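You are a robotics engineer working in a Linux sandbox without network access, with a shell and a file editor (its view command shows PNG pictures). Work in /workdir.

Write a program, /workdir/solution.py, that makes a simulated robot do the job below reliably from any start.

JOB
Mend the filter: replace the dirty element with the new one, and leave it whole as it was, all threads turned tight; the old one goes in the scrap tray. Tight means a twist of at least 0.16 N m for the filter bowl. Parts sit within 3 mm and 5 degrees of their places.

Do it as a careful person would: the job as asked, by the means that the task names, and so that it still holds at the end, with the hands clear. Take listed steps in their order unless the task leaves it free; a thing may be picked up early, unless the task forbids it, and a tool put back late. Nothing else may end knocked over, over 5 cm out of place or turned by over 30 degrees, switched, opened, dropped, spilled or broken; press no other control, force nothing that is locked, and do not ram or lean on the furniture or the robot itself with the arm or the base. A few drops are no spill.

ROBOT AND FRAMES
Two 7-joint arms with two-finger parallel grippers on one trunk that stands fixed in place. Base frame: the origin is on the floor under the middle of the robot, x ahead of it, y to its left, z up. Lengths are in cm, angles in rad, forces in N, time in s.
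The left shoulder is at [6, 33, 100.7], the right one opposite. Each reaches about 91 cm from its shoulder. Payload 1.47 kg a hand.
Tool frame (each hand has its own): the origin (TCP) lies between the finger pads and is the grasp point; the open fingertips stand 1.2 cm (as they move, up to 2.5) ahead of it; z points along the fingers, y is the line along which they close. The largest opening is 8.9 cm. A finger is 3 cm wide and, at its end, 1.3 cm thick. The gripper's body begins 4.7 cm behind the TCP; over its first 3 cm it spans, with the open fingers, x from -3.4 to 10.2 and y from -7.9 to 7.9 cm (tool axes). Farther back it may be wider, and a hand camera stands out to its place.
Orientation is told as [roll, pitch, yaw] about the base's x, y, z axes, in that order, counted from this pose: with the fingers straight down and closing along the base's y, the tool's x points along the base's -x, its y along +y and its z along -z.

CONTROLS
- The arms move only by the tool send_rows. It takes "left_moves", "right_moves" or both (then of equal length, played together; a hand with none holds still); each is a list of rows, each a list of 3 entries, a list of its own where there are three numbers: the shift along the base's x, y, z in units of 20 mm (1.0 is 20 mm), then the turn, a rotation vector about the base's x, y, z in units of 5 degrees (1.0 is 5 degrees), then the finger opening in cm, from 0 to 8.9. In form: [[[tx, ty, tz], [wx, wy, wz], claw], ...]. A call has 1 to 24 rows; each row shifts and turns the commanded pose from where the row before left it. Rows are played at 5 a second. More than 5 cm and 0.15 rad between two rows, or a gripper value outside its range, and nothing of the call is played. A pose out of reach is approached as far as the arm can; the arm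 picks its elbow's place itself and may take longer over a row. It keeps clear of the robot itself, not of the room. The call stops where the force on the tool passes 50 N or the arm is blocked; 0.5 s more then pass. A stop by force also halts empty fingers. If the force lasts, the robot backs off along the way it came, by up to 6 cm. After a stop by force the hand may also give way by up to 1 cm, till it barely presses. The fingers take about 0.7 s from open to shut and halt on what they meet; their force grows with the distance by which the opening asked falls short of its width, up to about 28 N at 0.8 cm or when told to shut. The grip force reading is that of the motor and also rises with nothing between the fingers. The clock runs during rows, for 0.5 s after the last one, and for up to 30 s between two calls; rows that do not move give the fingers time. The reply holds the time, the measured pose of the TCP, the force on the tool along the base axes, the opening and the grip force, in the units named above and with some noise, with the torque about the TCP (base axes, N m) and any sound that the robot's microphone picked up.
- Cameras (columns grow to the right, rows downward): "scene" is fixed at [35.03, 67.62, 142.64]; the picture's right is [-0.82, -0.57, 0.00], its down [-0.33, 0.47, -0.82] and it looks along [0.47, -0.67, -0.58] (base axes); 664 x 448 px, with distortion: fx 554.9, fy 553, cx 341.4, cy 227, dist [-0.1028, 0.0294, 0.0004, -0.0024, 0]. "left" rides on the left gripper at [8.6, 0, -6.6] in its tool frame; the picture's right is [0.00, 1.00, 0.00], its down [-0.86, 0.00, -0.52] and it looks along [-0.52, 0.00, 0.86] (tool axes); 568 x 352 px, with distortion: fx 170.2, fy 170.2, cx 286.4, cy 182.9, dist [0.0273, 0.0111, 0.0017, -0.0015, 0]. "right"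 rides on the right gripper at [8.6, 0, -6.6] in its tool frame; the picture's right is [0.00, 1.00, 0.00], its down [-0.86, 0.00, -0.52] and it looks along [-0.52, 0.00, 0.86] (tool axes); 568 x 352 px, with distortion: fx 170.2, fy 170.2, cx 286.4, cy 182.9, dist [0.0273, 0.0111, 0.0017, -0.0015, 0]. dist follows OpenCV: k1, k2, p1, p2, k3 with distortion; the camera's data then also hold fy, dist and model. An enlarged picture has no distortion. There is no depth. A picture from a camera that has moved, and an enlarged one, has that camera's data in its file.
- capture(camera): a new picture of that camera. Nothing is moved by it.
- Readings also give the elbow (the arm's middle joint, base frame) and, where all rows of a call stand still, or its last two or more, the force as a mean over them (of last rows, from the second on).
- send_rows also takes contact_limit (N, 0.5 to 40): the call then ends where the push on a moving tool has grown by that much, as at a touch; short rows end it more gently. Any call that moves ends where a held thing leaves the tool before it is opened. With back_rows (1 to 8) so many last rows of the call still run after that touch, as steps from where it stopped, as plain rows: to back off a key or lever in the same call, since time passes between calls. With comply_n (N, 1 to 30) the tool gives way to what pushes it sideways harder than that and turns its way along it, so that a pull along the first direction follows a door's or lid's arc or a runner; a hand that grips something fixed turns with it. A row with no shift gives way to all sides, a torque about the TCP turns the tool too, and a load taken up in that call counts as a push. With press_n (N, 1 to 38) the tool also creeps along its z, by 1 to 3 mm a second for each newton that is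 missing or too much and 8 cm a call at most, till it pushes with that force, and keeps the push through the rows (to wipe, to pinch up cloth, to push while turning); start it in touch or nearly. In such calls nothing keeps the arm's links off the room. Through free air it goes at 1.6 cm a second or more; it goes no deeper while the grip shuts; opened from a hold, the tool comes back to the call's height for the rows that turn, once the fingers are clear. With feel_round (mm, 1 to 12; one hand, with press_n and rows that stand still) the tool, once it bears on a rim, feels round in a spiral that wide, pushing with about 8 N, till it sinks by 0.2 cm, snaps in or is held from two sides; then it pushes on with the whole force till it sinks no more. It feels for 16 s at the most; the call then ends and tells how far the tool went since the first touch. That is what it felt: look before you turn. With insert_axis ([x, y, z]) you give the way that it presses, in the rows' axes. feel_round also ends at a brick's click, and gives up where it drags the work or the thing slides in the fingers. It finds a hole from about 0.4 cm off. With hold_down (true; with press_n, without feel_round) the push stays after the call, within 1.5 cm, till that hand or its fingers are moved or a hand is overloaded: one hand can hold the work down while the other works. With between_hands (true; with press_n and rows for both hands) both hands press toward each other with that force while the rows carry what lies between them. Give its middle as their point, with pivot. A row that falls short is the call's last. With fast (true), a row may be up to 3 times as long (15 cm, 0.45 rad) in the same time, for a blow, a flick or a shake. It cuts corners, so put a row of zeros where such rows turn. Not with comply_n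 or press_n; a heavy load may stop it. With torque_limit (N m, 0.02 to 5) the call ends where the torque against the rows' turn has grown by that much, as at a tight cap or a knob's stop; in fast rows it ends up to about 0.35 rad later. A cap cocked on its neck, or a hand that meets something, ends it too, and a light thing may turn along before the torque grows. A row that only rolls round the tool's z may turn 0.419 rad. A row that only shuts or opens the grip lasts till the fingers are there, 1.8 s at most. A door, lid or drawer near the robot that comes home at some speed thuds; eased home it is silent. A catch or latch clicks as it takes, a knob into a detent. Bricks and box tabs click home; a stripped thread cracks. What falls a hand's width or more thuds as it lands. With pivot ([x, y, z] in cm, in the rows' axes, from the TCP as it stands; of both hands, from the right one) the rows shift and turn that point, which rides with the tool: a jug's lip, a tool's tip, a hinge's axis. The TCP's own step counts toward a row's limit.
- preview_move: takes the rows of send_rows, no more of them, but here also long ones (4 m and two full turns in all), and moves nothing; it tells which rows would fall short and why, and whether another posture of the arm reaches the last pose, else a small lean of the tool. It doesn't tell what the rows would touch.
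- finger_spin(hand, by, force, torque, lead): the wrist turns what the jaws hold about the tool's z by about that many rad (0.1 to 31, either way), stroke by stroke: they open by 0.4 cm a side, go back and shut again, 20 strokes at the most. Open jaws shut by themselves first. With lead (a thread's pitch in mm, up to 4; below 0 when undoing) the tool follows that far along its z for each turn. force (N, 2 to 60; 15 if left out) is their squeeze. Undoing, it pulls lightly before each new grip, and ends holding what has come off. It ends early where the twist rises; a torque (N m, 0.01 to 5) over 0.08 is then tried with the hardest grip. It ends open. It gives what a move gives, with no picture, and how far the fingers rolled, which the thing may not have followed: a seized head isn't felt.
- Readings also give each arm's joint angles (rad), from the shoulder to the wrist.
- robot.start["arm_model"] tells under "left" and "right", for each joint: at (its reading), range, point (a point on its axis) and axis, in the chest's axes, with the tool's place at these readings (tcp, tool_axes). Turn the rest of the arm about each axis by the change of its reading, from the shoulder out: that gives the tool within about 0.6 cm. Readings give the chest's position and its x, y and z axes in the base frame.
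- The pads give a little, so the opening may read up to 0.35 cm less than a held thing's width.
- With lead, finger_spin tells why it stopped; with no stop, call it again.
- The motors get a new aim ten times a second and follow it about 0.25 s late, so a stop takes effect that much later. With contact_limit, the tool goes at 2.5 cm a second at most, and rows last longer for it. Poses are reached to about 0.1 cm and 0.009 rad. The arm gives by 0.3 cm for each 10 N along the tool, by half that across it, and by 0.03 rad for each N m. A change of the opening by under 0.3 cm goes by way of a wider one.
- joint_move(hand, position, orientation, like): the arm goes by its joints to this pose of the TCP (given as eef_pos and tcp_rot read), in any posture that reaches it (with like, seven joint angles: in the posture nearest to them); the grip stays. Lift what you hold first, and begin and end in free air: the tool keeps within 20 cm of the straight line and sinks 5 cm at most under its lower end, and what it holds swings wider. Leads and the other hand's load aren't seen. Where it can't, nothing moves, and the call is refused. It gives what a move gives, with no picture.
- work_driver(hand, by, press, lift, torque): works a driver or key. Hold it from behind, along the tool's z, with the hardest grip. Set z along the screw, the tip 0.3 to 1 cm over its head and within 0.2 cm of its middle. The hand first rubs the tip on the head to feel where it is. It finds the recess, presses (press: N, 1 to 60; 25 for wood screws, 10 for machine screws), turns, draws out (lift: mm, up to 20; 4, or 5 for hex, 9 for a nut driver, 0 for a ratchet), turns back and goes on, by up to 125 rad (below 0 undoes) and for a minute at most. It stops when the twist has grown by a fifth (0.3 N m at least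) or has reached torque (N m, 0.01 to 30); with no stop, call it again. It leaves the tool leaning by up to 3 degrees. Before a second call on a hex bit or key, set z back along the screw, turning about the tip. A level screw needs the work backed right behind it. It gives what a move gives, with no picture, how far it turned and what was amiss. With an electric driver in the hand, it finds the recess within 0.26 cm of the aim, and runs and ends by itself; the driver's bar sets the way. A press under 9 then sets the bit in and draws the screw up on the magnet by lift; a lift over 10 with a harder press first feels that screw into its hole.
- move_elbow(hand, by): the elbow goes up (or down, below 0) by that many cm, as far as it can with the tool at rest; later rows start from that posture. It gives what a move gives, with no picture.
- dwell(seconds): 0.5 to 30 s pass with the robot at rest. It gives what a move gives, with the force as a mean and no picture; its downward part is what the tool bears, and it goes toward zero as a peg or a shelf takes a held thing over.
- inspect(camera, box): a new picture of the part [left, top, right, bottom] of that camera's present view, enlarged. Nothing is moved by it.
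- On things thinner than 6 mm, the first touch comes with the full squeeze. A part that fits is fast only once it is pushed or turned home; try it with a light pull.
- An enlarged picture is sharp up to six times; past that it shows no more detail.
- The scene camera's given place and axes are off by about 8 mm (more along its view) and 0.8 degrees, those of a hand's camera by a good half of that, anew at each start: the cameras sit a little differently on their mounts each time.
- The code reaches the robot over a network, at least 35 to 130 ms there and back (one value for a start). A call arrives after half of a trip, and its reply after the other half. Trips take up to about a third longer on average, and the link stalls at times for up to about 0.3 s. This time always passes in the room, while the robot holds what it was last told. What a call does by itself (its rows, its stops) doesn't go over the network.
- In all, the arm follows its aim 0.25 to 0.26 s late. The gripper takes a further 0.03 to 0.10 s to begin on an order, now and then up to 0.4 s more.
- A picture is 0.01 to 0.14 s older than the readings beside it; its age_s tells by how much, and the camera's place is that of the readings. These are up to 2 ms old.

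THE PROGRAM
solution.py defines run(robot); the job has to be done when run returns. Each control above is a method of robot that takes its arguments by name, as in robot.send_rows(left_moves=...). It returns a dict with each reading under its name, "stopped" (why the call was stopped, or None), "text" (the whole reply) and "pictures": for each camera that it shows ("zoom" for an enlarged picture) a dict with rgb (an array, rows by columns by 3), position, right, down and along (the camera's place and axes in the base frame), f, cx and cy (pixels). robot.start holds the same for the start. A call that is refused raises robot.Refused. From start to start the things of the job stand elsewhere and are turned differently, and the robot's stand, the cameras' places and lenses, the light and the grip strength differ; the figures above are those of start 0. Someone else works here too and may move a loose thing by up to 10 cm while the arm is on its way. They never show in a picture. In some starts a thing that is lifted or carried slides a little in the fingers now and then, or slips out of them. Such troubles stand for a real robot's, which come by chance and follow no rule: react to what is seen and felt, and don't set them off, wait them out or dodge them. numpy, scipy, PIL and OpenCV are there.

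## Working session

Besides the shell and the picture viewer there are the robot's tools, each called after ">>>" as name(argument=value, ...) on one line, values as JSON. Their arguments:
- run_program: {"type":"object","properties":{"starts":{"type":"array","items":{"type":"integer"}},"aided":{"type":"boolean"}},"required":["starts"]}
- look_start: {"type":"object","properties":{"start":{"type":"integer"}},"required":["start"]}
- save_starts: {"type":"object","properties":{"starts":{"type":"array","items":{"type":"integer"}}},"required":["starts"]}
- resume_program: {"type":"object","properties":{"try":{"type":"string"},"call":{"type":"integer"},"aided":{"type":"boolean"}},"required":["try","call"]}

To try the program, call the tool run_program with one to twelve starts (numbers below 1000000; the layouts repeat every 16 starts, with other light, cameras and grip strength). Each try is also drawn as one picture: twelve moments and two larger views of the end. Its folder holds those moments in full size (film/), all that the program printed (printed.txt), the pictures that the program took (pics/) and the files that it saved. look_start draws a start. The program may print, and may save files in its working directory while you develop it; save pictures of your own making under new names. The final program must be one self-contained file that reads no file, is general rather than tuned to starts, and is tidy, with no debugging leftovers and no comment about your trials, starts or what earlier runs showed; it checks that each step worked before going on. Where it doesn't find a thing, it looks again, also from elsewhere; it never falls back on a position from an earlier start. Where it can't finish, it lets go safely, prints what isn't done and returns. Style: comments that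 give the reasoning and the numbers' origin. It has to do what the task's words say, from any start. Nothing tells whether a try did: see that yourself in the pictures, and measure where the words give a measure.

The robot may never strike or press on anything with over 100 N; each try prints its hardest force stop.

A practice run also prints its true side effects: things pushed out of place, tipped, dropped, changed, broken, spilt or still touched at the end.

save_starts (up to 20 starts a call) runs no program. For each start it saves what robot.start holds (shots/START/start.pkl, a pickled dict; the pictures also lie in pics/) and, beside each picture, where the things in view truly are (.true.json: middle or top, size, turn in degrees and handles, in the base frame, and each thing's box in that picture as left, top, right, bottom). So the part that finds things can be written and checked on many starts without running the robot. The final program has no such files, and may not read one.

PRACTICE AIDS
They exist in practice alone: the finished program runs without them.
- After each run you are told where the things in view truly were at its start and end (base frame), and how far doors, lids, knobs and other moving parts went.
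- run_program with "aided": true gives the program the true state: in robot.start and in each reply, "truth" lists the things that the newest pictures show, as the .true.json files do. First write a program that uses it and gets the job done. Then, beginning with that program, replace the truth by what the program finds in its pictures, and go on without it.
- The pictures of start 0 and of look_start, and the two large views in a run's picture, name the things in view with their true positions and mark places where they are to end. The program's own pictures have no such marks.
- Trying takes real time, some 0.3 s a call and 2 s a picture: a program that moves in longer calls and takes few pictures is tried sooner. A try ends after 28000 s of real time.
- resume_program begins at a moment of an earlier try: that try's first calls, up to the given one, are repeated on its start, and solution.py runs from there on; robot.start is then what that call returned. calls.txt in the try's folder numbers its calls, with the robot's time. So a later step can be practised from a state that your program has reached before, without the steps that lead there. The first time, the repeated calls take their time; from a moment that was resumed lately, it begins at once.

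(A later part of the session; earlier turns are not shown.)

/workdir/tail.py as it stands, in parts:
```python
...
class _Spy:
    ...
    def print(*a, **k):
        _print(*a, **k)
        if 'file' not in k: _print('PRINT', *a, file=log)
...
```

>>> run_program(starts=[74,75,76,77,78,79,80,81,82,83,84,85])

```text
start 74: the program ran to its end; ended at 465 s after 307 calls; force stops 0; side effects: none; picture: runs/046_start74/film.png
truly, at the start (base frame, cm): element middle [76.3, 25.6, 76.5], turned 71.0 degrees; filter bowl middle [68.5, 14.0, 83.0], turned -90.0 degrees; dirty element middle [68.5, 14.0, 82.0], turned -90.0 degrees; filter scrap top [67.9, -13.8, 74.4], turned -107.0 degrees
truly, at the end (base frame, cm): element middle [68.5, 14.1, 82.0], turned 71.0 degrees; filter bowl middle [68.5, 14.0, 83.0], turned -89.0 degrees; dirty element middle [68.3, -13.7, 76.9], turned -165.0 degrees; filter scrap top [68.0, -13.8, 74.4], turned -107.0 degrees; scrap tray middle [68.0, -13.8, 75.7], turned -107.0 degrees
done: find the parts
done: take the bowl off
done: put the dirty element in the scrap tray
done: fit the new element
the bowl's last steps took 0.21 N m
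the bowl's last steps took 0.22 N m
done: screw the bowl on tight

start 75: the program ran to its end; ended at 536 s after 323 calls; force stops 0; side effects: none; picture: runs/046_start75/film.png
truly, at the start (base frame, cm): element middle [62.3, 10.6, 76.5], turned -168.0 degrees; filter bowl middle [68.5, -1.0, 83.0], turned -90.0 degrees; dirty element middle [68.5, -1.0, 82.0], turned -90.0 degrees; filter scrap top [70.3, -23.0, 74.4], turned -79.0 degrees; scrap tray middle [70.3, -23.0, 75.7], turned -79.0 degrees
truly, at the end (base frame, cm): element middle [68.5, -0.9, 82.0], turned 176.0 degrees; filter bowl middle [68.5, -1.0, 83.0], turned -91.0 degrees; dirty element middle [70.3, -22.9, 76.9], turned -105.0 degrees; filter scrap top [70.3, -23.0, 74.4], turned -79.0 degrees; scrap tray middle [70.3, -23.0, 75.7], turned -79.0 degrees; plastic cup middle [35.0, 73.0, 90.8], turned -81.0 degrees
done: find the parts
done: take the bowl off
done: put the dirty element in the scrap tray
done: fit the new element
the bowl's last steps took 0.22 N m
the bowl's last steps took 0.21 N m
done: screw the bowl on tight

start 76: the program ran to its end; ended at 358 s after 237 calls; force stops 0; side effects: none; picture: runs/046_start76/film.png
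truly, at the start (base frame, cm): element middle [59.3, 27.4, 76.5], turned 110.0 degrees; filter bowl middle [68.5, 14.0, 83.0], turned -90.0 degrees; dirty element middle [68.5, 14.0, 82.0], turned -90.0 degrees; filter scrap top [70.4, -9.6, 74.4], turned -77.0 degrees; scrap tray middle [70.4, -9.6, 75.7], turned -77.0 degrees
truly, at the end (base frame, cm): element middle [68.5, 14.0, 82.0], turned 73.0 degrees; filter bowl middle [68.5, 14.0, 83.0], turned -89.0 degrees; dirty element middle [71.0, -9.5, 76.9], turned -135.0 degrees; filter scrap top [70.4, -9.6, 74.4], turned -77.0 degrees
done: find the parts
done: take the bowl off
done: put the dirty element in the scrap tray
done: fit the new element
the bowl's last steps took 0.23 N m
done: screw the bowl on tight

start 77: the program ran to its end; ended at 507 s after 323 calls; force stops 0; side effects: none; picture: runs/046_start77/film.png
truly, at the start (base frame, cm): element middle [56.5, 19.2, 76.5], turned -44.0 degrees; filter bowl middle [68.5, 9.0, 83.0], turned -90.0 degrees; dirty element middle [68.5, 9.0, 82.0], turned -90.0 degrees; filter scrap top [69.1, -21.9, 74.4], turned -89.0 degrees
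truly, at the end (base frame, cm): element middle [68.5, 9.1, 82.0], turned -59.0 degrees; filter bowl middle [68.5, 9.0, 83.0], turned -88.0 degrees; dirty element middle [69.3, -22.0, 76.9], turned -135.0 degrees; filter scrap top [69.1, -21.9, 74.4], turned -89.0 degrees; scrap tray middle [69.1, -21.9, 75.7], turned -89.0 degrees
done: find the parts
done: take the bowl off
done: put the dirty element in the scrap tray
done: fit the new element
the bowl's last steps took 0.22 N m
the bowl's last steps took 0.23 N m
done: screw the bowl on tight

start 78: the program ran to its end; ended at 364 s after 243 calls; force stops 0; side effects: none; picture: runs/046_start78/film.png
truly, at the start (base frame, cm): element middle [65.1, 22.5, 76.5], turned -65.0 degrees; filter bowl middle [68.5, 4.0, 83.0], turned -90.0 degrees; dirty element middle [68.5, 4.0, 82.0], turned -90.0 degrees; filter scrap top [63.1, -25.6, 74.4], turned -88.0 degrees; plastic cup middle [35.0, 78.0, 90.8], turned -81.0 degrees; plastic cup middle [22.0, 78.0, 90.8], turned -90.0 degrees; cup stack middle [35.0, 78.0, 87.7], turned -81.0 degrees; cup stack middle [22.0, 78.0, 87.7], turned -90.0 degrees; plastic cup middle [35.0, 91.0, 90.8], turned -63.0 degrees; plastic cup middle [22.0, 91.0, 90.8], turned -72.0 degrees; cup stack middle [35.0, 91.0, 87.7], turned -63.0 degrees; cup stack middle [22.0, 91.0, 87.7], turned -72.0 degrees; duct tape middle [55.0, 85.0, 82.4], turned 0.0 degrees
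truly, at the end (base frame, cm): element middle [68.6, 4.0, 82.0], turned -78.0 degrees; filter bowl middle [68.5, 4.0, 83.0], turned -90.0 degrees; dirty element middle [63.0, -25.3, 76.9], turned -105.0 degrees; filter scrap top [63.1, -25.6, 74.4], turned -88.0 degrees; scrap tray middle [63.1, -25.6, 75.7], turned -88.0 degrees
done: find the parts
done: take the bowl off
done: put the dirty element in the scrap tray
done: fit the new element
the bowl's last steps took 0.24 N m
done: screw the bowl on tight

start 79: the program ran to its end; ended at 379 s after 244 calls; force stops 0; side effects: none; picture: runs/046_start79/film.png
truly, at the start (base frame, cm): element middle [69.7, 20.8, 76.5], turned -23.0 degrees; filter bowl middle [68.5, -1.0, 83.0], turned -90.0 degrees; dirty element middle [68.5, -1.0, 82.0], turned -90.0 degrees; filter scrap top [60.6, -24.3, 74.4], turned -120.0 degrees; plastic cup middle [35.0, 73.0, 90.8], turned -81.0 degrees; plastic cup middle [22.0, 73.0, 90.8], turned -90.0 degrees; cup stack middle [35.0, 73.0, 87.7], turned -81.0 degrees; cup stack middle [22.0, 73.0, 87.7], turned -90.0 degrees; plastic cup middle [35.0, 86.0, 90.8], turned -63.0 degrees; scrap tray middle [60.6, -24.3, 75.7], turned -120.0 degrees; plastic cup middle [22.0, 86.0, 90.8], turned -72.0 degrees; cup stack middle [35.0, 86.0, 87.7], turned -63.0 degrees; cup stack middle [22.0, 86.0, 87.7], turned -72.0 degrees; duct tape middle [55.0, 80.0, 82.4], turned 0.0 degrees
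truly, at the end (base frame, cm): element middle [68.6, -1.0, 82.0], turned -39.0 degrees; filter bowl middle [68.5, -1.0, 83.0], turned -88.0 degrees; dirty element middle [60.6, -24.3, 76.9], turned -120.0 degrees; filter scrap top [60.7, -24.3, 74.4], turned -120.0 degrees; scrap tray middle [60.7, -24.3, 75.7], turned -120.0 degrees
done: find the parts
done: take the bowl off
done: put the dirty element in the scrap tray
done: fit the new element
the bowl's last steps took 0.21 N m
done: screw the bowl on tight

start 80: the program ran to its end; ended at 378 s after 241 calls; force stops 0; side effects: none; picture: runs/046_start80/film.png
truly, at the start (base frame, cm): element middle [72.9, 20.5, 76.5], turned 51.0 degrees; filter bowl middle [68.5, 4.0, 83.0], turned -90.0 degrees; dirty element middle [68.5, 4.0, 82.0], turned -90.0 degrees; filter scrap top [62.3, -18.3, 74.4], turned -122.0 degrees; plastic cup middle [35.0, 78.0, 90.8], turned -81.0 degrees; plastic cup middle [22.0, 78.0, 90.8], turned -90.0 degrees; cup stack middle [35.0, 78.0, 87.7], turned -81.0 degrees; cup stack middle [22.0, 78.0, 87.7], turned -90.0 degrees; plastic cup middle [35.0, 91.0, 90.8], turned -63.0 degrees; plastic cup middle [22.0, 91.0, 90.8], turned -72.0 degrees; cup stack middle [35.0, 91.0, 87.7], turned -63.0 degrees; cup stack middle [22.0, 91.0, 87.7], turned -72.0 degrees; duct tape middle [55.0, 85.0, 82.4], turned 0.0 degrees; scrap tray middle [62.3, -18.3, 75.7], turned -122.0 degrees
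truly, at the end (base frame, cm): element middle [68.6, 4.0, 82.0], turned 76.0 degrees; filter bowl middle [68.5, 4.0, 83.0], turned -88.0 degrees; dirty element middle [62.2, -18.2, 76.9], turned -120.0 degrees; filter scrap top [62.3, -18.3, 74.4], turned -122.0 degrees; scrap tray middle [62.3, -18.3, 75.7], turned -122.0 degrees
done: find the parts
done: take the bowl off
done: put the dirty element in the scrap tray
done: fit the new element
the bowl's last steps took 0.21 N m
done: screw the bowl on tight

start 81: the program ran to its end; ended at 365 s after 245 calls; force stops 0; side effects: none; picture: runs/046_start81/film.png
truly, at the start (base frame, cm): element middle [69.8, 25.3, 76.5], turned -150.0 degrees; filter bowl middle [68.5, 14.0, 83.0], turned -90.0 degrees; dirty element middle [68.5, 14.0, 82.0], turned -90.0 degrees; filter scrap top [61.0, -12.1, 74.4], turned -73.0 degrees; scrap tray middle [61.0, -12.1, 75.7], turned -73.0 degrees
truly, at the end (base frame, cm): element middle [68.5, 14.0, 82.0], turned -152.0 degrees; filter bowl middle [68.5, 14.0, 83.0], turned -86.0 degrees; dirty element middle [61.1, -12.1, 76.9], turned -124.0 degrees; filter scrap top [61.0, -12.1, 74.4], turned -73.0 degrees; scrap tray middle [61.0, -12.1, 75.7], turned -73.0 degrees
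done: find the parts
done: take the bowl off
done: put the dirty element in the scrap tray
done: fit the new element
the bowl's last steps took 0.24 N m
done: screw the bowl on tight

start 82: the program ran to its end; ended at 362 s after 229 calls; force stops 0; side effects: none; picture: runs/046_start82/film.png
truly, at the start (base frame, cm): element middle [55.7, 18.1, 76.5], turned 82.0 degrees; filter bowl middle [68.5, 4.0, 83.0], turned -90.0 degrees; dirty element middle [68.5, 4.0, 82.0], turned -90.0 degrees; filter scrap top [60.8, -19.1, 74.4], turned -61.0 degrees; scrap tray middle [60.8, -19.1, 75.7], turned -61.0 degrees
truly, at the end (base frame, cm): element middle [68.6, 4.0, 82.0], turned 67.0 degrees; filter bowl middle [68.5, 4.0, 83.0], turned -91.0 degrees; dirty element middle [60.8, -19.3, 76.9], turned 120.0 degrees; filter scrap top [60.8, -19.1, 74.4], turned -61.0 degrees; scrap tray middle [60.8, -19.1, 75.7], turned -61.0 degrees
done: find the parts
done: take the bowl off
done: put the dirty element in the scrap tray
done: fit the new element
the bowl's last steps took 0.23 N m
done: screw the bowl on tight

start 83: the program ran to its end; ended at 357 s after 235 calls; force stops 0; side effects: none; picture: runs/046_start83/film.png
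truly, at the start (base frame, cm): element middle [74.7, 17.4, 76.5], turned -155.0 degrees; filter bowl middle [68.5, 9.0, 83.0], turned -90.0 degrees; dirty element middle [68.5, 9.0, 82.0], turned -90.0 degrees; filter scrap top [67.0, -20.7, 74.4], turned -95.0 degrees
truly, at the end (base frame, cm): element middle [68.5, 8.9, 82.0], turned -169.0 degrees; filter bowl middle [68.5, 9.0, 83.0], turned -91.0 degrees; dirty element middle [67.4, -20.7, 76.9], turned -135.0 degrees; filter scrap top [67.0, -20.7, 74.4], turned -95.0 degrees; scrap tray middle [67.0, -20.7, 75.7], turned -95.0 degrees
done: find the parts
done: take the bowl off
done: put the dirty element in the scrap tray
done: fit the new element
the bowl's last steps took 0.25 N m
done: screw the bowl on tight

start 84: the program ran to its end; ended at 325 s after 228 calls; force stops 0; side effects: none; picture: runs/046_start84/film.png
truly, at the start (base frame, cm): element middle [70.4, 29.2, 76.5], turned -156.0 degrees; filter bowl middle [68.5, 14.0, 83.0], turned -90.0 degrees; dirty element middle [68.5, 14.0, 82.0], turned -90.0 degrees; filter scrap top [63.1, -8.5, 74.4], turned -81.0 degrees; scrap tray middle [63.1, -8.5, 75.7], turned -81.0 degrees
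truly, at the end (base frame, cm): element middle [68.4, 14.0, 82.0], turned 160.0 degrees; filter bowl middle [68.5, 14.0, 83.0], turned -88.0 degrees; dirty element middle [63.1, -8.5, 76.9], turned -165.0 degrees; filter scrap top [63.1, -8.5, 74.4], turned -81.0 degrees; scrap tray middle [63.1, -8.5, 75.7], turned -81.0 degrees
done: find the parts
done: take the bowl off
done: put the dirty element in the scrap tray
done: fit the new element
the bowl's last steps took 0.21 N m
done: screw the bowl on tight

start 85: the program ran to its end; ended at 489 s after 307 calls; force stops 0; side effects: none; picture: runs/046_start85/film.png
truly, at the start (base frame, cm): element middle [73.5, 13.4, 76.5], turned -32.0 degrees; filter bowl middle [68.5, 4.0, 83.0], turned -90.0 degrees; dirty element middle [68.5, 4.0, 82.0], turned -90.0 degrees; filter scrap top [61.1, -13.6, 74.4], turned -110.0 degrees; plastic cup middle [35.0, 78.0, 90.8], turned -81.0 degrees; plastic cup middle [22.0, 78.0, 90.8], turned -90.0 degrees; cup stack middle [35.0, 78.0, 87.7], turned -81.0 degrees; scrap tray middle [61.1, -13.6, 75.7], turned -110.0 degrees; cup stack middle [22.0, 78.0, 87.7], turned -90.0 degrees; plastic cup middle [35.0, 91.0, 90.8], turned -63.0 degrees; plastic cup middle [22.0, 91.0, 90.8], turned -72.0 degrees; cup stack middle [35.0, 91.0, 87.7], turned -63.0 degrees; cup stack middle [22.0, 91.0, 87.7], turned -72.0 degrees; duct tape middle [55.0, 85.0, 82.4], turned 0.0 degrees
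truly, at the end (base frame, cm): element middle [68.5, 4.1, 82.0], turned -47.0 degrees; filter bowl middle [68.5, 4.0, 83.0], turned -86.0 degrees; dirty element middle [61.2, -13.6, 76.9], turned -150.0 degrees; filter scrap top [61.1, -13.6, 74.4], turned -110.0 degrees; scrap tray middle [61.1, -13.6, 75.7], turned -110.0 degrees
done: find the parts
done: take the bowl off
done: put the dirty element in the scrap tray
done: fit the new element
the bowl's last steps took 0.23 N m
the bowl's last steps took 0.23 N m
done: screw the bowl on tight
```

```bash
cd /workdir && sed -n '/done: fit the new/,$p' runs/045_start33/log.txt | cut -c1-190 | head -60
```

```text
PRINT done: fit the new element
   FIT 47 spot new element left share 0.98 [68.37, 13.98, 81.96] tilt 0.2 err [-0.13, -0.02, -0.04] (0, -121.0) 
160 237.3 l take/grip/set_fingers 3 [68.36, 14.05, 88.03] [0.001, 0.003, -1.573] F [0.4, -0.4, 0.2] Tz -0.04 w 7.18 q [0.789, 0.611, 1.269, 1.562, 1.244]  
161 242.7 l grip/travel/move 24 [60.28, 2.95, 88.14] [-0.002, 0.005, 2.875] F [-0.9, -0.1, 0.6] Tz 0.01 w 7.18 q [0.873, 0.316, 1.103, 0.056, 1.475]  
162 243.5 l grip/travel/move 1 [60.24, 2.94, 86.06] [0.0, 0.005, 2.878] F [0.3, -0.1, 0.8] Tz 0.01 w 7.18 q [0.894, 0.356, 1.063, 0.035, 1.499]  
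   FIT 49 spot bowl left share 0.06 [59.83, 3.7, 78.59] tilt 0.0 err [-5.37, 2.8, 0.09] (0, -43.0) 
   FIT 50 spot bowl left share 0.30 [62.44, -6.67, 78.45] tilt 6.0 err [-2.76, -7.57, -0.05] (0, -43.0) 
   FIT 51 spot bowl left share 0.60 [65.09, 0.91, 78.35] tilt 0.0 err [-0.11, 0.01, -0.15] (0, -43.0) 
   FIT 52 spot bowl left share 0.53 [68.76, 20.0, 77.41] tilt 20.9 err [3.56, 19.1, -1.09] (0, -43.0) 
   FIT 53 spot bowl left share 0.27 [68.24, 14.18, 82.78] tilt 2.3 err [3.04, 13.28, 4.28] (0, -43.0) 
   FIT 54 spot bowl left share 0.14 [62.37, 0.49, 76.22] tilt 90.0 err [-2.83, -0.41, -2.28] (0, -43.0) 
   FIT 55 spot bowl left share 0.43 [65.44, 4.15, 75.32] tilt 92.9 err [0.24, 3.25, -3.18] (0, -43.0) 
   FIT 56 spot bowl left share 0.28 [58.02, -10.36, 75.72] tilt 102.0 err [-7.18, -11.26, -2.78] (0, -43.0) 
   FIT 57 spot bowl left share 0.37 [64.3, -13.73, 76.56] tilt 97.2 err [-0.9, -14.63, -1.94] (0, -43.0) 
   FIT 58 spot bowl left share 0.22 [62.99, -6.09, 78.87] tilt 180.0 err [-2.21, -6.99, 0.37] (0, -43.0) 
   FIT 59 spot bowl left share 0.12 [54.93, -0.55, 78.44] tilt 180.0 err [-10.27, -1.45, -0.06] (0, -43.0) 
   FIT 60 spot bowl left share 0.43 [69.52, 12.7, 82.14] tilt 37.4 err [4.32, 11.8, 3.64] (0, -43.0) 
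   FIT 62 spot bowl left share 0.06 [59.8, 3.72, 78.59] tilt 0.0 err [-5.4, 2.82, 0.09] (0, -43.0) 
   FIT 63 spot bowl left share 0.31 [62.41, -6.74, 78.18] tilt 5.0 err [-2.79, -7.64, -0.32] (0, -43.0) 
   FIT 64 spot bowl left share 0.60 [65.11, 0.91, 78.4] tilt 0.0 err [-0.09, 0.01, -0.1] (0, -43.0) 
   FIT 65 spot bowl left share 0.50 [68.52, 21.49, 77.02] tilt 10.2 err [3.32, 20.59, -1.48] (0, -43.0) 
   FIT 66 spot bowl left share 0.26 [68.24, 14.18, 82.79] tilt 2.3 err [3.04, 13.28, 4.29] (0, -43.0) 
   FIT 67 spot bowl left share 0.24 [61.81, 0.57, 76.36] tilt 90.0 err [-3.39, -0.33, -2.14] (0, -43.0) 
   FIT 68 spot bowl left share 0.43 [65.44, 4.13, 75.34] tilt 92.5 err [0.24, 3.23, -3.16] (0, -43.0) 
   FIT 69 spot bowl left share 0.26 [58.1, -10.32, 75.83] tilt 102.2 err [-7.1, -11.22, -2.67] (0, -43.0) 
   FIT 70 spot bowl left share 0.35 [63.75, -11.66, 76.56] tilt 85.0 err [-1.45, -12.56, -1.94] (0, -43.0) 
   FIT 71 spot bowl left share 0.19 [62.99, -6.06, 78.88] tilt 180.0 err [-2.21, -6.96, 0.38] (0, -43.0) 
   FIT 72 spot bowl left share 0.12 [54.8, -0.54, 78.32] tilt 180.0 err [-10.4, -1.44, -0.18] (0, -43.0) 
   FIT 73 spot bowl left share 0.42 [69.86, 10.78, 83.92] tilt 41.6 err [4.66, 9.88, 5.42] (0, -43.0) 
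191 255.3 l find/travel/move 2 [59.94, 3.03, 93.81] [0.0, 0.005, 2.878] F [-0.1, 1.1, -0.1] Tz 0.04 w 7.18 q [0.892, 0.297, 1.232, 0.073, 1.401]  
192 260.3 l find/travel/move 22 [60.73, 2.94, 94.15] [-0.003, -0.004, -0.108] F [0.1, -0.6, -0.2] Tz 0.01 w 7.18 q [0.525, 0.021, 1.227, -2.759, 1.358]  
   FIT 75 spot bowl left share 0.12 [62.32, 1.74, 78.59] tilt 0.0 err [-2.88, 0.84, 0.09] (0, -43.0) 
   FIT 76 spot bowl left share 0.76 [65.05, 0.93, 78.51] tilt 0.0 err [-0.15, 0.03, 0.01] (0, -43.0) 
197 264.8 l take/grip/set_fingers 3 [60.72, 2.98, 94.13] [-0.002, -0.003, -0.105] F [0.2, 0.4, -0.1] Tz 0.01 w 7.18 q [0.527, 0.021, 1.227, -2.756, 1.36]  
198 266.9 l grip/travel/move 7 [65.3, 0.99, 94.18] [-0.002, -0.001, 0.78] F [-0.3, 0.3, -0.3] Tz 0.0 w 7.18 q [0.572, 0.11, 1.395, -1.913, 0.948]  
199 267.8 l grip/travel/move 2 [65.23, 0.96, 86.47] [-0.002, -0.001, 0.78] F [0.2, -0.4, 0.5] Tz -0.01 w 7.18 q [0.6, 0.138, 1.192, -1.93, 1.129]  
   FIT 78 spot bowl left share 0.83 [65.06, 0.96, 78.42] tilt 0.0 err [-0.14, 0.06, -0.08] (0, -43.0) 
203 270.4 l grip/travel/move 1 [65.25, 0.96, 86.44] [-0.002, -0.001, 0.78] F [-0.4, 0.3, -0.6] Tz -0.02 w 7.18 q [0.599, 0.136, 1.19, -1.93, 1.129]  
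204 271.1 l grip/travel/move 1 [65.33, 1.0, 86.33] [-0.002, 0.0, 0.78] F [-0.3, -0.1, 0.2] Tz 0.01 w 7.18 q [0.597, 0.138, 1.19, -1.932, 1.127]  
205 274.8 l take/grip/probe 15 [65.44, 0.98, 79.23] [-0.002, 0.0, 0.78] F [0.1, 0.1, 0.5] Tz 0.02 w 7.18 q [0.588, 0.136, 1.047, -1.934, 1.185]  
   FIT 80 spot bowl left share 0.81 [65.0, 0.91, 78.53] tilt 0.0 err [-0.2, 0.01, 0.03] (0, -43.0) 
209 277.9 l grip/grip/set_fingers 3 [65.44, 0.97, 79.26] [0.002, -0.002, 0.78] F [-0.5, 0.3, 1.9] Tz -0.01 w 5.2 q [0.588, 0.136, 1.052, -1.932, 1.18]  
210 279.3 l take/grip/probe 4 [65.35, 1.0, 81.24] [0.0, -0.002, 0.78] F [0.1, 0.2, -0.1] Tz 0.01 w 5.2 q [0.586, 0.129, 1.084, -1.929, 1.178]  
211 285.6 l hover/travel/move 24 [67.19, 7.41, 93.98] [0.004, 0.002, -3.06] F [0.2, 0.1, 0.2] Tz -0.04 w 5.16 q [0.71, 0.41, 1.386, 0.293, 1.052]  
212 290.0 l hover/travel/move 19 [69.05, 13.85, 92.49] [0.003, -0.005, -0.618] F [0.7, -0.3, -0.2] Tz 0.02 w 5.16 q [0.806, 0.712, 1.422, 2.499, 1.112]  
   FIT 82 check_load bowl left share 0.68 [68.69, 14.05, 91.43] tilt 0.1 err [-0.11, 0.05, 0.03] (0, -117.0) 
      INHAND true [0.26, -0.02, 1.04] was [0.35, 0.0, 0.73] tool tilt 0.2
216 292.2 l _put_off/put/move 1 [69.09, 13.9, 92.64] [0.002, -0.003, -0.618] F [0.0, 0.5, -0.6] Tz -0.01 w 5.16 q [0.799, 0.712, 1.429, 2.499, 1.103]  
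217 295.4 l _put_off/put/probe 13 [69.06, 13.87, 86.33] [0.002, -0.003, -0.618] F [-0.4, 0.7, -1.0] Tz -0.02 w 5.16 q [0.826, 0.744, 1.292, 2.47, 1.213]  
218 296.6 l _put_off/put/creep_to 3 [68.8, 13.91, 86.15] [0.002, -0.003, -0.618] F [-0.3, 0.0, -0.6] Tz -0.02 w 5.16 q [0.836, 0.742, 1.281, 2.464, 1.236]  
219 299.0 l _put_off/put/probe 24 [68.72, 13.84, 84.63] [0.002, -0.003, -0.618] F [0.4, 2.1, -0.8] Tz 0.0 w 5.16 q [0.85, 0.775, 1.26, 2.45, 1.255] STOP stopped in row 9 (left hand): the for
220 301.0 l put/let_go/set_fingers 3 [68.72, 13.85, 84.62] [0.002, -0.004, -0.616] F [-0.4, -0.5, 0.4] Tz -0.02 w 7.15 q [0.85, 0.777, 1.26, 2.449, 1.255]  
221 302.1 l put/let_go/move 2 [68.66, 13.82, 91.09] [0.002, -0.004, -0.616] F [-0.4, 0.1, 0.1] Tz 0.0 w 7.15 q [0.831, 0.716, 1.384, 2.491, 1.168]  
   FIT 84 spot bowl left share 0.89 [68.44, 14.02, 83.43] tilt 0.2 err [-0.06, 0.02, -0.17] (0, -117.0) 
225 304.7 l grip_bowl/travel/move 3 [68.45, 14.0, 91.25] [0.0, -0.005, -0.934] F [0.0, -0.1, 0.3] Tz 0.01 w 7.15 q [0.813, 0.667, 1.363, 2.183, 1.187]  
226 305.5 l grip_bowl/travel/move 1 [68.47, 14.05, 91.02] [0.0, -0.003, -0.932] F [0.9, 0.6, -0.1] Tz 0.0 w 7.15 q [0.813, 0.668, 1.358, 2.185, 1.189]  
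227 306.7 l wind/grip_bowl/set_fingers 3 [68.46, 14.06, 90.99] [0.0, -0.003, -0.932] F [0.1, -0.6, -0.2] Tz 0.03 w 7.15 q [0.813, 0.668, 1.358, 2.185, 1.189]  
228 310.4 l wind/grip_bowl/probe 15 [68.4, 14.1, 83.94] [0.0, -0.003, -0.932] F [0.7, -0.5, 0.0] Tz -0.01 w 7.15 q [0.838, 0.737, 1.222, 2.14, 1.29]  
229 311.9 l grip_bowl/grip/set_fingers 3 [68.42, 14.13, 83.97] [0.0, -0.003, -0.932] F [-0.1, -0.1, -0.2] Tz -0.02 w 5.2 q [0.838, 0.737, 1.22, 2.14, 1.29]  
230 316.1 l screw_on/wind/roll 18 [68.34, 13.95, 83.79] [0.0, -0.002, 0.34] F [-0.4, -3.2, -0.1] Tz -0.01 w 5.2 q [0.291, -0.007, 1.059, -2.501, 1.326]  
```

View /workdir/runs/046_start85/film.png

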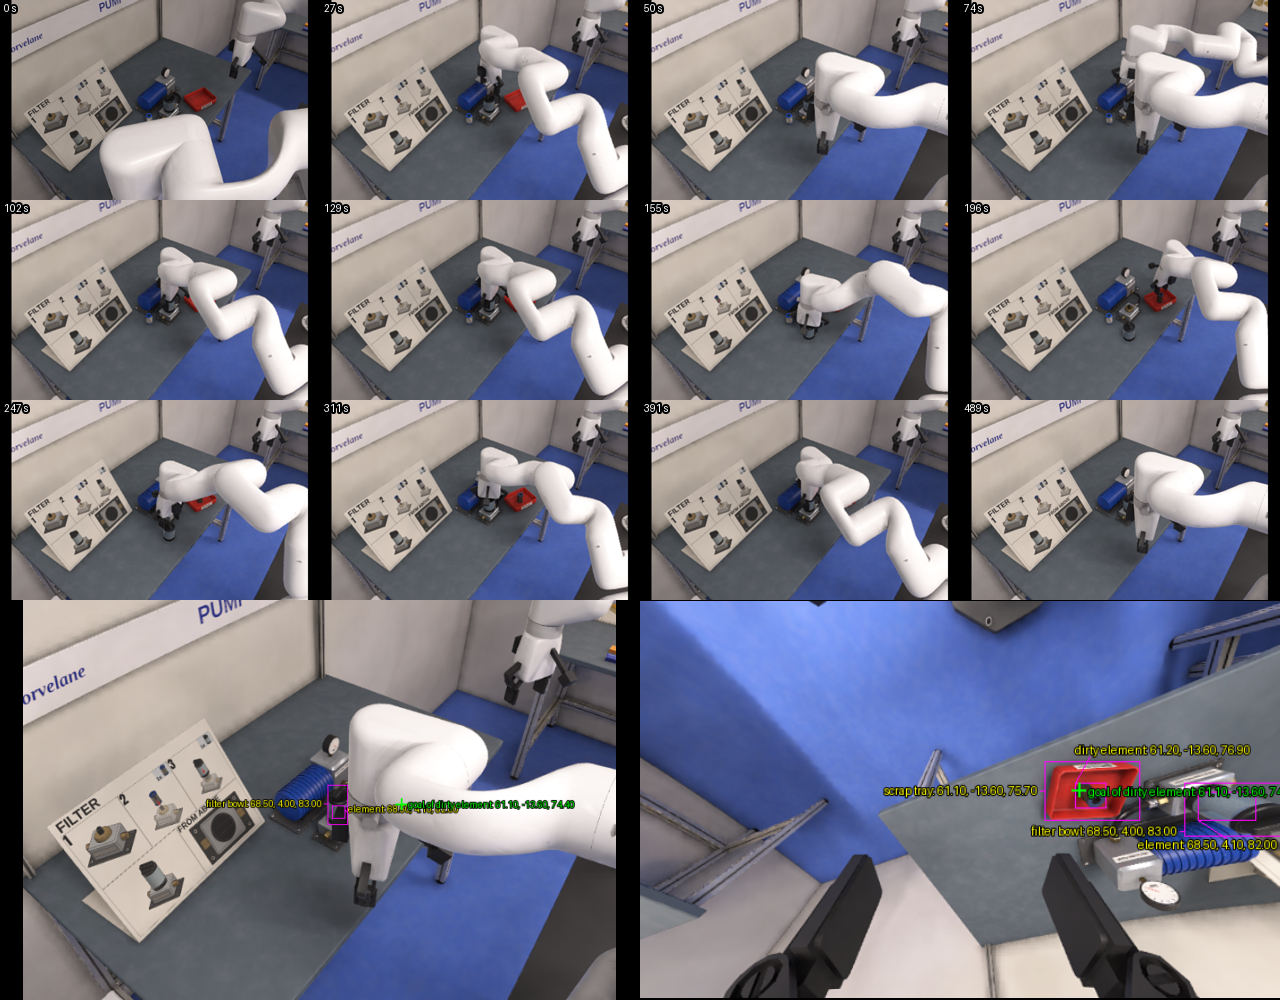

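>>> run_program(starts=[86,87,88,89,90,91,92,93,94,95,96,97])

```text
start 86: the program ran to its end; ended at 399 s after 283 calls; force stops 0; side effects: none; picture: runs/047_start86/film.png
truly, at the start (base frame, cm): element middle [70.6, 14.0, 76.5], turned 18.0 degrees; filter bowl middle [68.5, 4.0, 83.0], turned -90.0 degrees; dirty element middle [68.5, 4.0, 82.0], turned -90.0 degrees; filter scrap top [61.9, -14.6, 74.4], turned -113.0 degrees; scrap tray middle [61.9, -14.6, 75.7], turned -113.0 degrees
truly, at the end (base frame, cm): element middle [68.5, 4.0, 82.0], turned 3.0 degrees; filter bowl middle [68.5, 4.0, 83.0], turned -92.0 degrees; dirty element middle [61.8, -14.4, 76.9], turned -165.0 degrees; filter scrap top [61.9, -14.6, 74.4], turned -113.0 degrees; scrap tray middle [61.9, -14.6, 75.7], turned -113.0 degrees
done: find the parts
done: take the bowl off
done: put the dirty element in the scrap tray
done: fit the new element
the bowl has left the fingers
the bowl's last steps took 0.25 N m
done: screw the bowl on tight

start 87: the program ran to its end; ended at 468 s after 301 calls; force stops 0; side effects: none; picture: runs/047_start87/film.png
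truly, at the start (base frame, cm): element middle [65.1, 32.1, 76.5], turned 103.0 degrees; filter bowl middle [68.5, 4.0, 83.0], turned -90.0 degrees; dirty element middle [68.5, 4.0, 82.0], turned -90.0 degrees; filter scrap top [72.0, -24.4, 74.4], turned -64.0 degrees; plastic cup middle [35.0, 78.0, 90.8], turned -81.0 degrees; plastic cup middle [22.0, 78.0, 90.8], turned -90.0 degrees; cup stack middle [35.0, 78.0, 87.7], turned -81.0 degrees; cup stack middle [22.0, 78.0, 87.7], turned -90.0 degrees; plastic cup middle [35.0, 91.0, 90.8], turned -63.0 degrees; cup stack middle [35.0, 91.0, 87.7], turned -63.0 degrees; cup stack middle [22.0, 91.0, 87.7], turned -72.0 degrees; duct tape middle [55.0, 85.0, 82.4], turned 0.0 degrees; scrap tray middle [72.0, -24.4, 75.7], turned -64.0 degrees
truly, at the end (base frame, cm): 
done: find the parts
done: take the bowl off
done: put the dirty element in the scrap tray
the new element has left the fingers
done: fit the new element
the bowl's last steps took 0.30 N m
done: screw the bowl on tight

start 88: the program ran to its end; ended at 359 s after 244 calls; force stops 0; side effects: none; picture: runs/047_start88/film.png
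truly, at the start (base frame, cm): element middle [59.4, 19.7, 76.5], turned -43.0 degrees; filter bowl middle [68.5, 9.0, 83.0], turned -90.0 degrees; dirty element middle [68.5, 9.0, 82.0], turned -90.0 degrees; filter scrap top [67.2, -14.3, 74.4], turned -60.0 degrees
truly, at the end (base frame, cm): element middle [68.6, 9.0, 82.0], turned -58.0 degrees; filter bowl middle [68.5, 9.0, 83.0], turned -90.0 degrees; dirty element middle [67.6, -14.2, 76.9], turned -106.0 degrees; filter scrap top [67.2, -14.3, 74.4], turned -60.0 degrees; scrap tray middle [67.2, -14.3, 75.7], turned -60.0 degrees
done: find the parts
done: take the bowl off
done: put the dirty element in the scrap tray
done: fit the new element
the bowl's last steps took 0.23 N m
done: screw the bowl on tight

start 89: the program ran to its end; ended at 341 s after 226 calls; force stops 0; side effects: none; picture: runs/047_start89/film.png
truly, at the start (base frame, cm): element middle [77.0, 27.3, 76.5], turned -43.0 degrees; filter bowl middle [68.5, 4.0, 83.0], turned -90.0 degrees; dirty element middle [68.5, 4.0, 82.0], turned -90.0 degrees; filter scrap top [61.8, -16.1, 74.4], turned -93.0 degrees
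truly, at the end (base frame, cm): element middle [68.5, 4.1, 82.0], turned -103.0 degrees; filter bowl middle [68.5, 4.0, 83.0], turned -90.0 degrees; dirty element middle [62.0, -16.1, 76.9], turned -150.0 degrees; filter scrap top [61.8, -16.1, 74.4], turned -93.0 degrees; scrap tray middle [61.8, -16.1, 75.7], turned -93.0 degrees
done: find the parts
done: take the bowl off
done: put the dirty element in the scrap tray
done: fit the new element
the bowl's last steps took 0.22 N m
done: screw the bowl on tight

start 90: the program ran to its end; ended at 344 s after 234 calls; force stops 0; side effects: none; picture: runs/047_start90/film.png
truly, at the start (base frame, cm): element middle [76.3, 25.6, 76.5], turned 71.0 degrees; filter bowl middle [68.5, 14.0, 83.0], turned -90.0 degrees; dirty element middle [68.5, 14.0, 82.0], turned -90.0 degrees; filter scrap top [67.9, -13.8, 74.4], turned -107.0 degrees
truly, at the end (base frame, cm): element middle [68.5, 14.0, 82.0], turned 71.0 degrees; filter bowl middle [68.5, 14.0, 83.0], turned -89.0 degrees; dirty element middle [68.4, -13.8, 76.9], turned -165.0 degrees; filter scrap top [68.0, -13.8, 74.4], turned -107.0 degrees; scrap tray middle [68.0, -13.8, 75.7], turned -107.0 degrees
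done: find the parts
done: take the bowl off
done: put the dirty element in the scrap tray
done: fit the new element
the bowl's last steps took 0.21 N m
done: screw the bowl on tight

start 91: the program ran to its end; ended at 371 s after 254 calls; force stops 0; side effects: none; picture: runs/047_start91/film.png
truly, at the start (base frame, cm): element middle [62.3, 10.6, 76.5], turned -168.0 degrees; filter bowl middle [68.5, -1.0, 83.0], turned -90.0 degrees; dirty element middle [68.5, -1.0, 82.0], turned -90.0 degrees; filter scrap top [70.3, -23.0, 74.4], turned -79.0 degrees
truly, at the end (base frame, cm): element middle [68.6, -1.0, 82.0], turned 177.0 degrees; filter bowl middle [68.5, -1.0, 83.0], turned -88.0 degrees; dirty element middle [70.1, -22.9, 76.9], turned -105.0 degrees; filter scrap top [70.3, -23.0, 74.4], turned -79.0 degrees; scrap tray middle [70.3, -23.0, 75.7], turned -79.0 degrees; plastic cup middle [35.0, 73.0, 90.8], turned -81.0 degrees
done: find the parts
done: take the bowl off
done: put the dirty element in the scrap tray
done: fit the new element
the bowl's last steps took 0.22 N m
done: screw the bowl on tight

start 92: the program ran to its end; ended at 362 s after 254 calls; force stops 0; side effects: none; picture: runs/047_start92/film.png
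truly, at the start (base frame, cm): element middle [59.3, 27.4, 76.5], turned 110.0 degrees; filter bowl middle [68.5, 14.0, 83.0], turned -90.0 degrees; dirty element middle [68.5, 14.0, 82.0], turned -90.0 degrees; filter scrap top [70.4, -9.6, 74.4], turned -77.0 degrees
truly, at the end (base frame, cm): element middle [68.5, 14.0, 82.0], turned 79.0 degrees; filter bowl middle [68.5, 14.0, 83.0], turned -89.0 degrees; dirty element middle [70.8, -9.6, 76.9], turned -135.0 degrees; filter scrap top [70.4, -9.6, 74.4], turned -77.0 degrees
done: find the parts
done: take the bowl off
done: put the dirty element in the scrap tray
done: fit the new element
the bowl's last steps took 0.22 N m
done: screw the bowl on tight

start 93: the program ran to its end; ended at 370 s after 241 calls; force stops 0; side effects: none; picture: runs/047_start93/film.png
truly, at the start (base frame, cm): element middle [56.5, 19.2, 76.5], turned -44.0 degrees; filter bowl middle [68.5, 9.0, 83.0], turned -90.0 degrees; dirty element middle [68.5, 9.0, 82.0], turned -90.0 degrees; filter scrap top [69.1, -21.9, 74.4], turned -89.0 degrees
truly, at the end (base frame, cm): element middle [68.6, 9.0, 82.0], turned -59.0 degrees; filter bowl middle [68.5, 9.0, 83.0], turned -89.0 degrees; dirty element middle [69.2, -21.7, 76.9], turned -135.0 degrees; filter scrap top [69.1, -21.9, 74.4], turned -89.0 degrees; scrap tray middle [69.1, -21.9, 75.7], turned -89.0 degrees
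done: find the parts
the bowl has left the fingers
done: take the bowl off
done: put the dirty element in the scrap tray
done: fit the new element
the bowl's last steps took 0.23 N m
done: screw the bowl on tight

start 94: the program ran to its end; ended at 369 s after 234 calls; force stops 0; side effects: none; picture: runs/047_start94/film.png
truly, at the start (base frame, cm): element middle [65.1, 22.5, 76.5], turned -65.0 degrees; filter bowl middle [68.5, 4.0, 83.0], turned -90.0 degrees; dirty element middle [68.5, 4.0, 82.0], turned -90.0 degrees; filter scrap top [63.1, -25.6, 74.4], turned -88.0 degrees
truly, at the end (base frame, cm): element middle [68.5, 4.0, 82.0], turned -78.0 degrees; filter bowl middle [68.5, 4.0, 83.0], turned -87.0 degrees; dirty element middle [63.0, -25.5, 76.9], turned -104.0 degrees; filter scrap top [63.1, -25.6, 74.4], turned -88.0 degrees; scrap tray middle [63.1, -25.6, 75.7], turned -88.0 degrees
done: find the parts
done: take the bowl off
done: put the dirty element in the scrap tray
done: fit the new element
the bowl's last steps took 0.22 N m
done: screw the bowl on tight

start 95: the program ran to its end; ended at 380 s after 241 calls; force stops 0; side effects: none; picture: runs/047_start95/film.png
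truly, at the start (base frame, cm): element middle [69.7, 20.8, 76.5], turned -23.0 degrees; filter bowl middle [68.5, -1.0, 83.0], turned -90.0 degrees; dirty element middle [68.5, -1.0, 82.0], turned -90.0 degrees; filter scrap top [60.6, -24.3, 74.4], turned -120.0 degrees; plastic cup middle [35.0, 73.0, 90.8], turned -81.0 degrees; cup stack middle [35.0, 73.0, 87.7], turned -81.0 degrees; plastic cup middle [35.0, 86.0, 90.8], turned -63.0 degrees; duct tape middle [55.0, 80.0, 82.4], turned 0.0 degrees; plastic cup middle [22.0, 73.0, 90.8], turned -90.0 degrees; cup stack middle [35.0, 86.0, 87.7], turned -63.0 degrees; scrap tray middle [60.6, -24.3, 75.7], turned -120.0 degrees
truly, at the end (base frame, cm): element middle [68.5, -0.9, 82.0], turned -40.0 degrees; filter bowl middle [68.5, -1.0, 83.0], turned -91.0 degrees; dirty element middle [60.6, -24.2, 76.9], turned -120.0 degrees; filter scrap top [60.7, -24.3, 74.4], turned -120.0 degrees; scrap tray middle [60.7, -24.3, 75.7], turned -120.0 degrees; plastic cup middle [35.0, 73.0, 90.8], turned -81.0 degrees
done: find the parts
done: take the bowl off
done: put the dirty element in the scrap tray
done: fit the new element
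the bowl's last steps took 0.23 N m
done: screw the bowl on tight

start 96: the program ran to its end; ended at 350 s after 232 calls; force stops 0; side effects: none; picture: runs/047_start96/film.png
truly, at the start (base frame, cm): element middle [72.9, 20.5, 76.5], turned 51.0 degrees; filter bowl middle [68.5, 4.0, 83.0], turned -90.0 degrees; dirty element middle [68.5, 4.0, 82.0], turned -90.0 degrees; filter scrap top [62.3, -18.3, 74.4], turned -122.0 degrees; scrap tray middle [62.3, -18.3, 75.7], turned -122.0 degrees
truly, at the end (base frame, cm): element middle [68.6, 4.0, 82.0], turned -10.0 degrees; filter bowl middle [68.5, 4.0, 83.0], turned -89.0 degrees; dirty element middle [62.1, -18.3, 76.9], turned -105.0 degrees; filter scrap top [62.3, -18.3, 74.4], turned -122.0 degrees; scrap tray middle [62.3, -18.3, 75.7], turned -122.0 degrees
done: find the parts
done: take the bowl off
done: put the dirty element in the scrap tray
done: fit the new element
the bowl's last steps took 0.22 N m
done: screw the bowl on tight

start 97: the program ran to its end; ended at 356 s after 225 calls; force stops 0; side effects: none; picture: runs/047_start97/film.png
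truly, at the start (base frame, cm): element middle [69.8, 25.3, 76.5], turned -150.0 degrees; filter bowl middle [68.5, 14.0, 83.0], turned -90.0 degrees; dirty element middle [68.5, 14.0, 82.0], turned -90.0 degrees; filter scrap top [61.0, -12.1, 74.4], turned -73.0 degrees; scrap tray middle [61.0, -12.1, 75.7], turned -73.0 degrees
truly, at the end (base frame, cm): element middle [68.5, 14.0, 82.0], turned 164.0 degrees; filter bowl middle [68.5, 14.0, 83.0], turned -89.0 degrees; dirty element middle [61.1, -12.0, 76.9], turned -165.0 degrees; filter scrap top [61.0, -12.1, 74.4], turned -73.0 degrees; scrap tray middle [61.0, -12.1, 75.7], turned -73.0 degrees
done: find the parts
done: take the bowl off
done: put the dirty element in the scrap tray
done: fit the new element
the bowl's last steps took 0.21 N m
done: screw the bowl on tight
```

View /workdir/runs/047_start87/film.png

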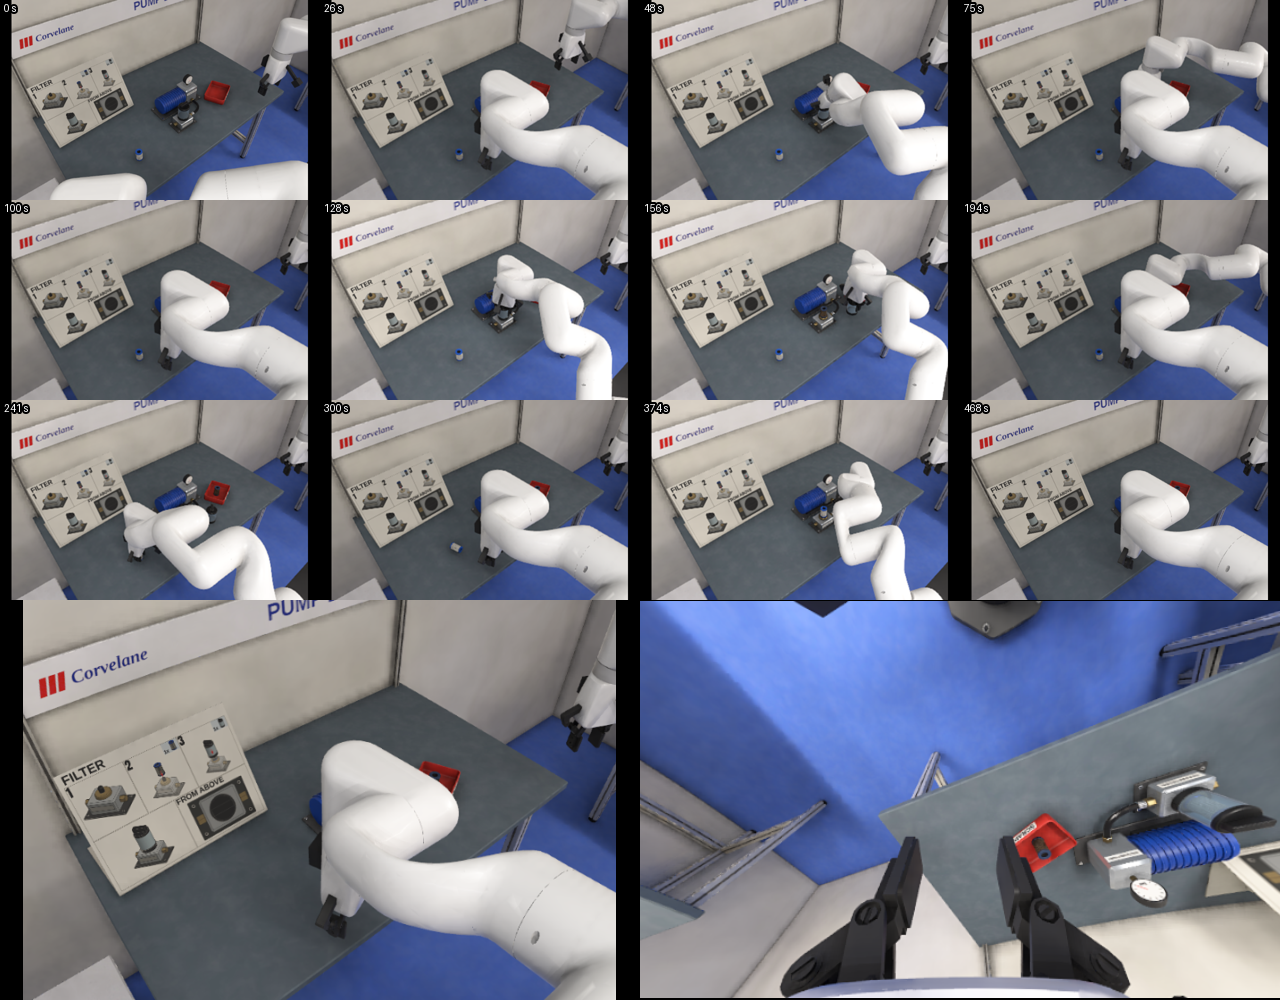

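```bash
cd /workdir/runs/047_start87 && ls film; ls pics | grep png | tail -14; tail -30 calls.txt; cat printed.txt
```

```text
00_0s.png
01_26s.png
02_48s.png
03_75s.png
04_100s.png
05_128s.png
06_156s.png
07_194s.png
08_241s.png
09_300s.png
10_374s.png
11_468s.png
263_left.png
264_zoom.png
267_left.png
268_zoom.png
273_left.png
274_zoom.png
279_left.png
280_zoom.png
287_left.png
288_zoom.png
296_left.png
297_zoom.png
339_left.png
340_zoom.png
272 426.0 s send_rows
273 429.5 s send_rows
274 430.2 s send_rows
275 431.4 s send_rows
276 432.5 s send_rows
277 434.1 s send_rows
278 438.2 s send_rows
279 439.9 s send_rows
280 443.3 s send_rows
281 444.0 s send_rows
282 445.2 s send_rows
283 447.0 s send_rows
284 450.0 s send_rows
285 450.7 s send_rows
286 451.6 s send_rows
287 452.4 s send_rows
288 453.1 s send_rows
289 453.9 s send_rows
290 454.6 s send_rows
291 455.3 s send_rows
292 456.1 s send_rows
293 456.8 s send_rows
294 458.6 s send_rows
295 459.5 s send_rows
296 460.6 s dwell
297 460.6 s capture
298 460.7 s inspect
299 462.4 s send_rows
300 465.7 s send_rows
301 468.4 s joint_move
done: find the parts
done: take the bowl off
done: put the dirty element in the scrap tray
the new element has left the fingers
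done: fit the new element
the bowl's last steps took 0.30 N m
done: screw the bowl on tight
```

```bash
cd /workdir && cmp solution.py solution_046.py && cat > solution.py <<'EOF'
def run(robot):
    for camera in ("left", "right"):
        for thing in robot.capture(camera=camera).get("truth", []):
            print(camera, thing["name"], thing.get("centre"), "tilt", thing.get("tilt"), "yaw", thing.get("yaw"))
EOF
```

```text
(no output)
```

>>> resume_program(try="runs/047_start87", call=301, aided=true)

```text
start 87: the program ran to its end; ended at 484 s after 2 calls; force stops 0; side effects: none; picture: runs/048_start87/film.png
truly, at the start (base frame, cm): element middle [65.1, 32.1, 76.5], turned 103.0 degrees; filter bowl middle [68.5, 4.0, 83.0], turned -90.0 degrees; dirty element middle [68.5, 4.0, 82.0], turned -90.0 degrees; filter scrap top [72.0, -24.4, 74.4], turned -64.0 degrees; plastic cup middle [35.0, 78.0, 90.8], turned -81.0 degrees; plastic cup middle [22.0, 78.0, 90.8], turned -90.0 degrees; cup stack middle [35.0, 78.0, 87.7], turned -81.0 degrees; cup stack middle [22.0, 78.0, 87.7], turned -90.0 degrees; plastic cup middle [35.0, 91.0, 90.8], turned -63.0 degrees; cup stack middle [35.0, 91.0, 87.7], turned -63.0 degrees; cup stack middle [22.0, 91.0, 87.7], turned -72.0 degrees; duct tape middle [55.0, 85.0, 82.4], turned 0.0 degrees; scrap tray middle [72.0, -24.4, 75.7], turned -64.0 degrees
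truly, at the end (base frame, cm): element middle [68.2, 36.3, 75.5], turned 142.0 degrees; filter bowl middle [68.5, 4.0, 83.4], turned -134.0 degrees; dirty element middle [72.2, -24.3, 76.9], turned -120.0 degrees; filter scrap top [72.0, -24.4, 74.4], turned -64.0 degrees; scrap tray middle [72.0, -24.4, 75.7], turned -64.0 degrees
left element [68.2, 36.3, 75.5] tilt 90 yaw 142.0
left filter bowl [68.5, 4.0, 83.4] tilt 0 yaw -134.0
left dirty element [72.2, -24.3, 76.9] tilt 0 yaw -120.0
left filter scrap None tilt None yaw -64.0
left scrap tray [72.0, -24.4, 75.7] tilt 0 yaw -64.0
right element [68.2, 36.3, 75.5] tilt 90 yaw 142.0
right filter bowl [68.5, 4.0, 83.4] tilt 0 yaw -134.0
right dirty element [72.2, -24.3, 76.9] tilt 0 yaw -120.0
right filter scrap None tilt None yaw -64.0
right scrap tray [72.0, -24.4, 75.7] tilt 0 yaw -64.0
```

```bash
cd /workdir && cp solution_046.py solution.py && md5sum solution.py runs/047_start87/solution.py runs/046_start74/solution.py && wc -l solution.py
```

```text
f4f23649cade6590b6fff8a4a59500fb  solution.py
f4f23649cade6590b6fff8a4a59500fb  runs/047_start87/solution.py
f4f23649cade6590b6fff8a4a59500fb  runs/046_start74/solution.py
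1604 solution.py
```

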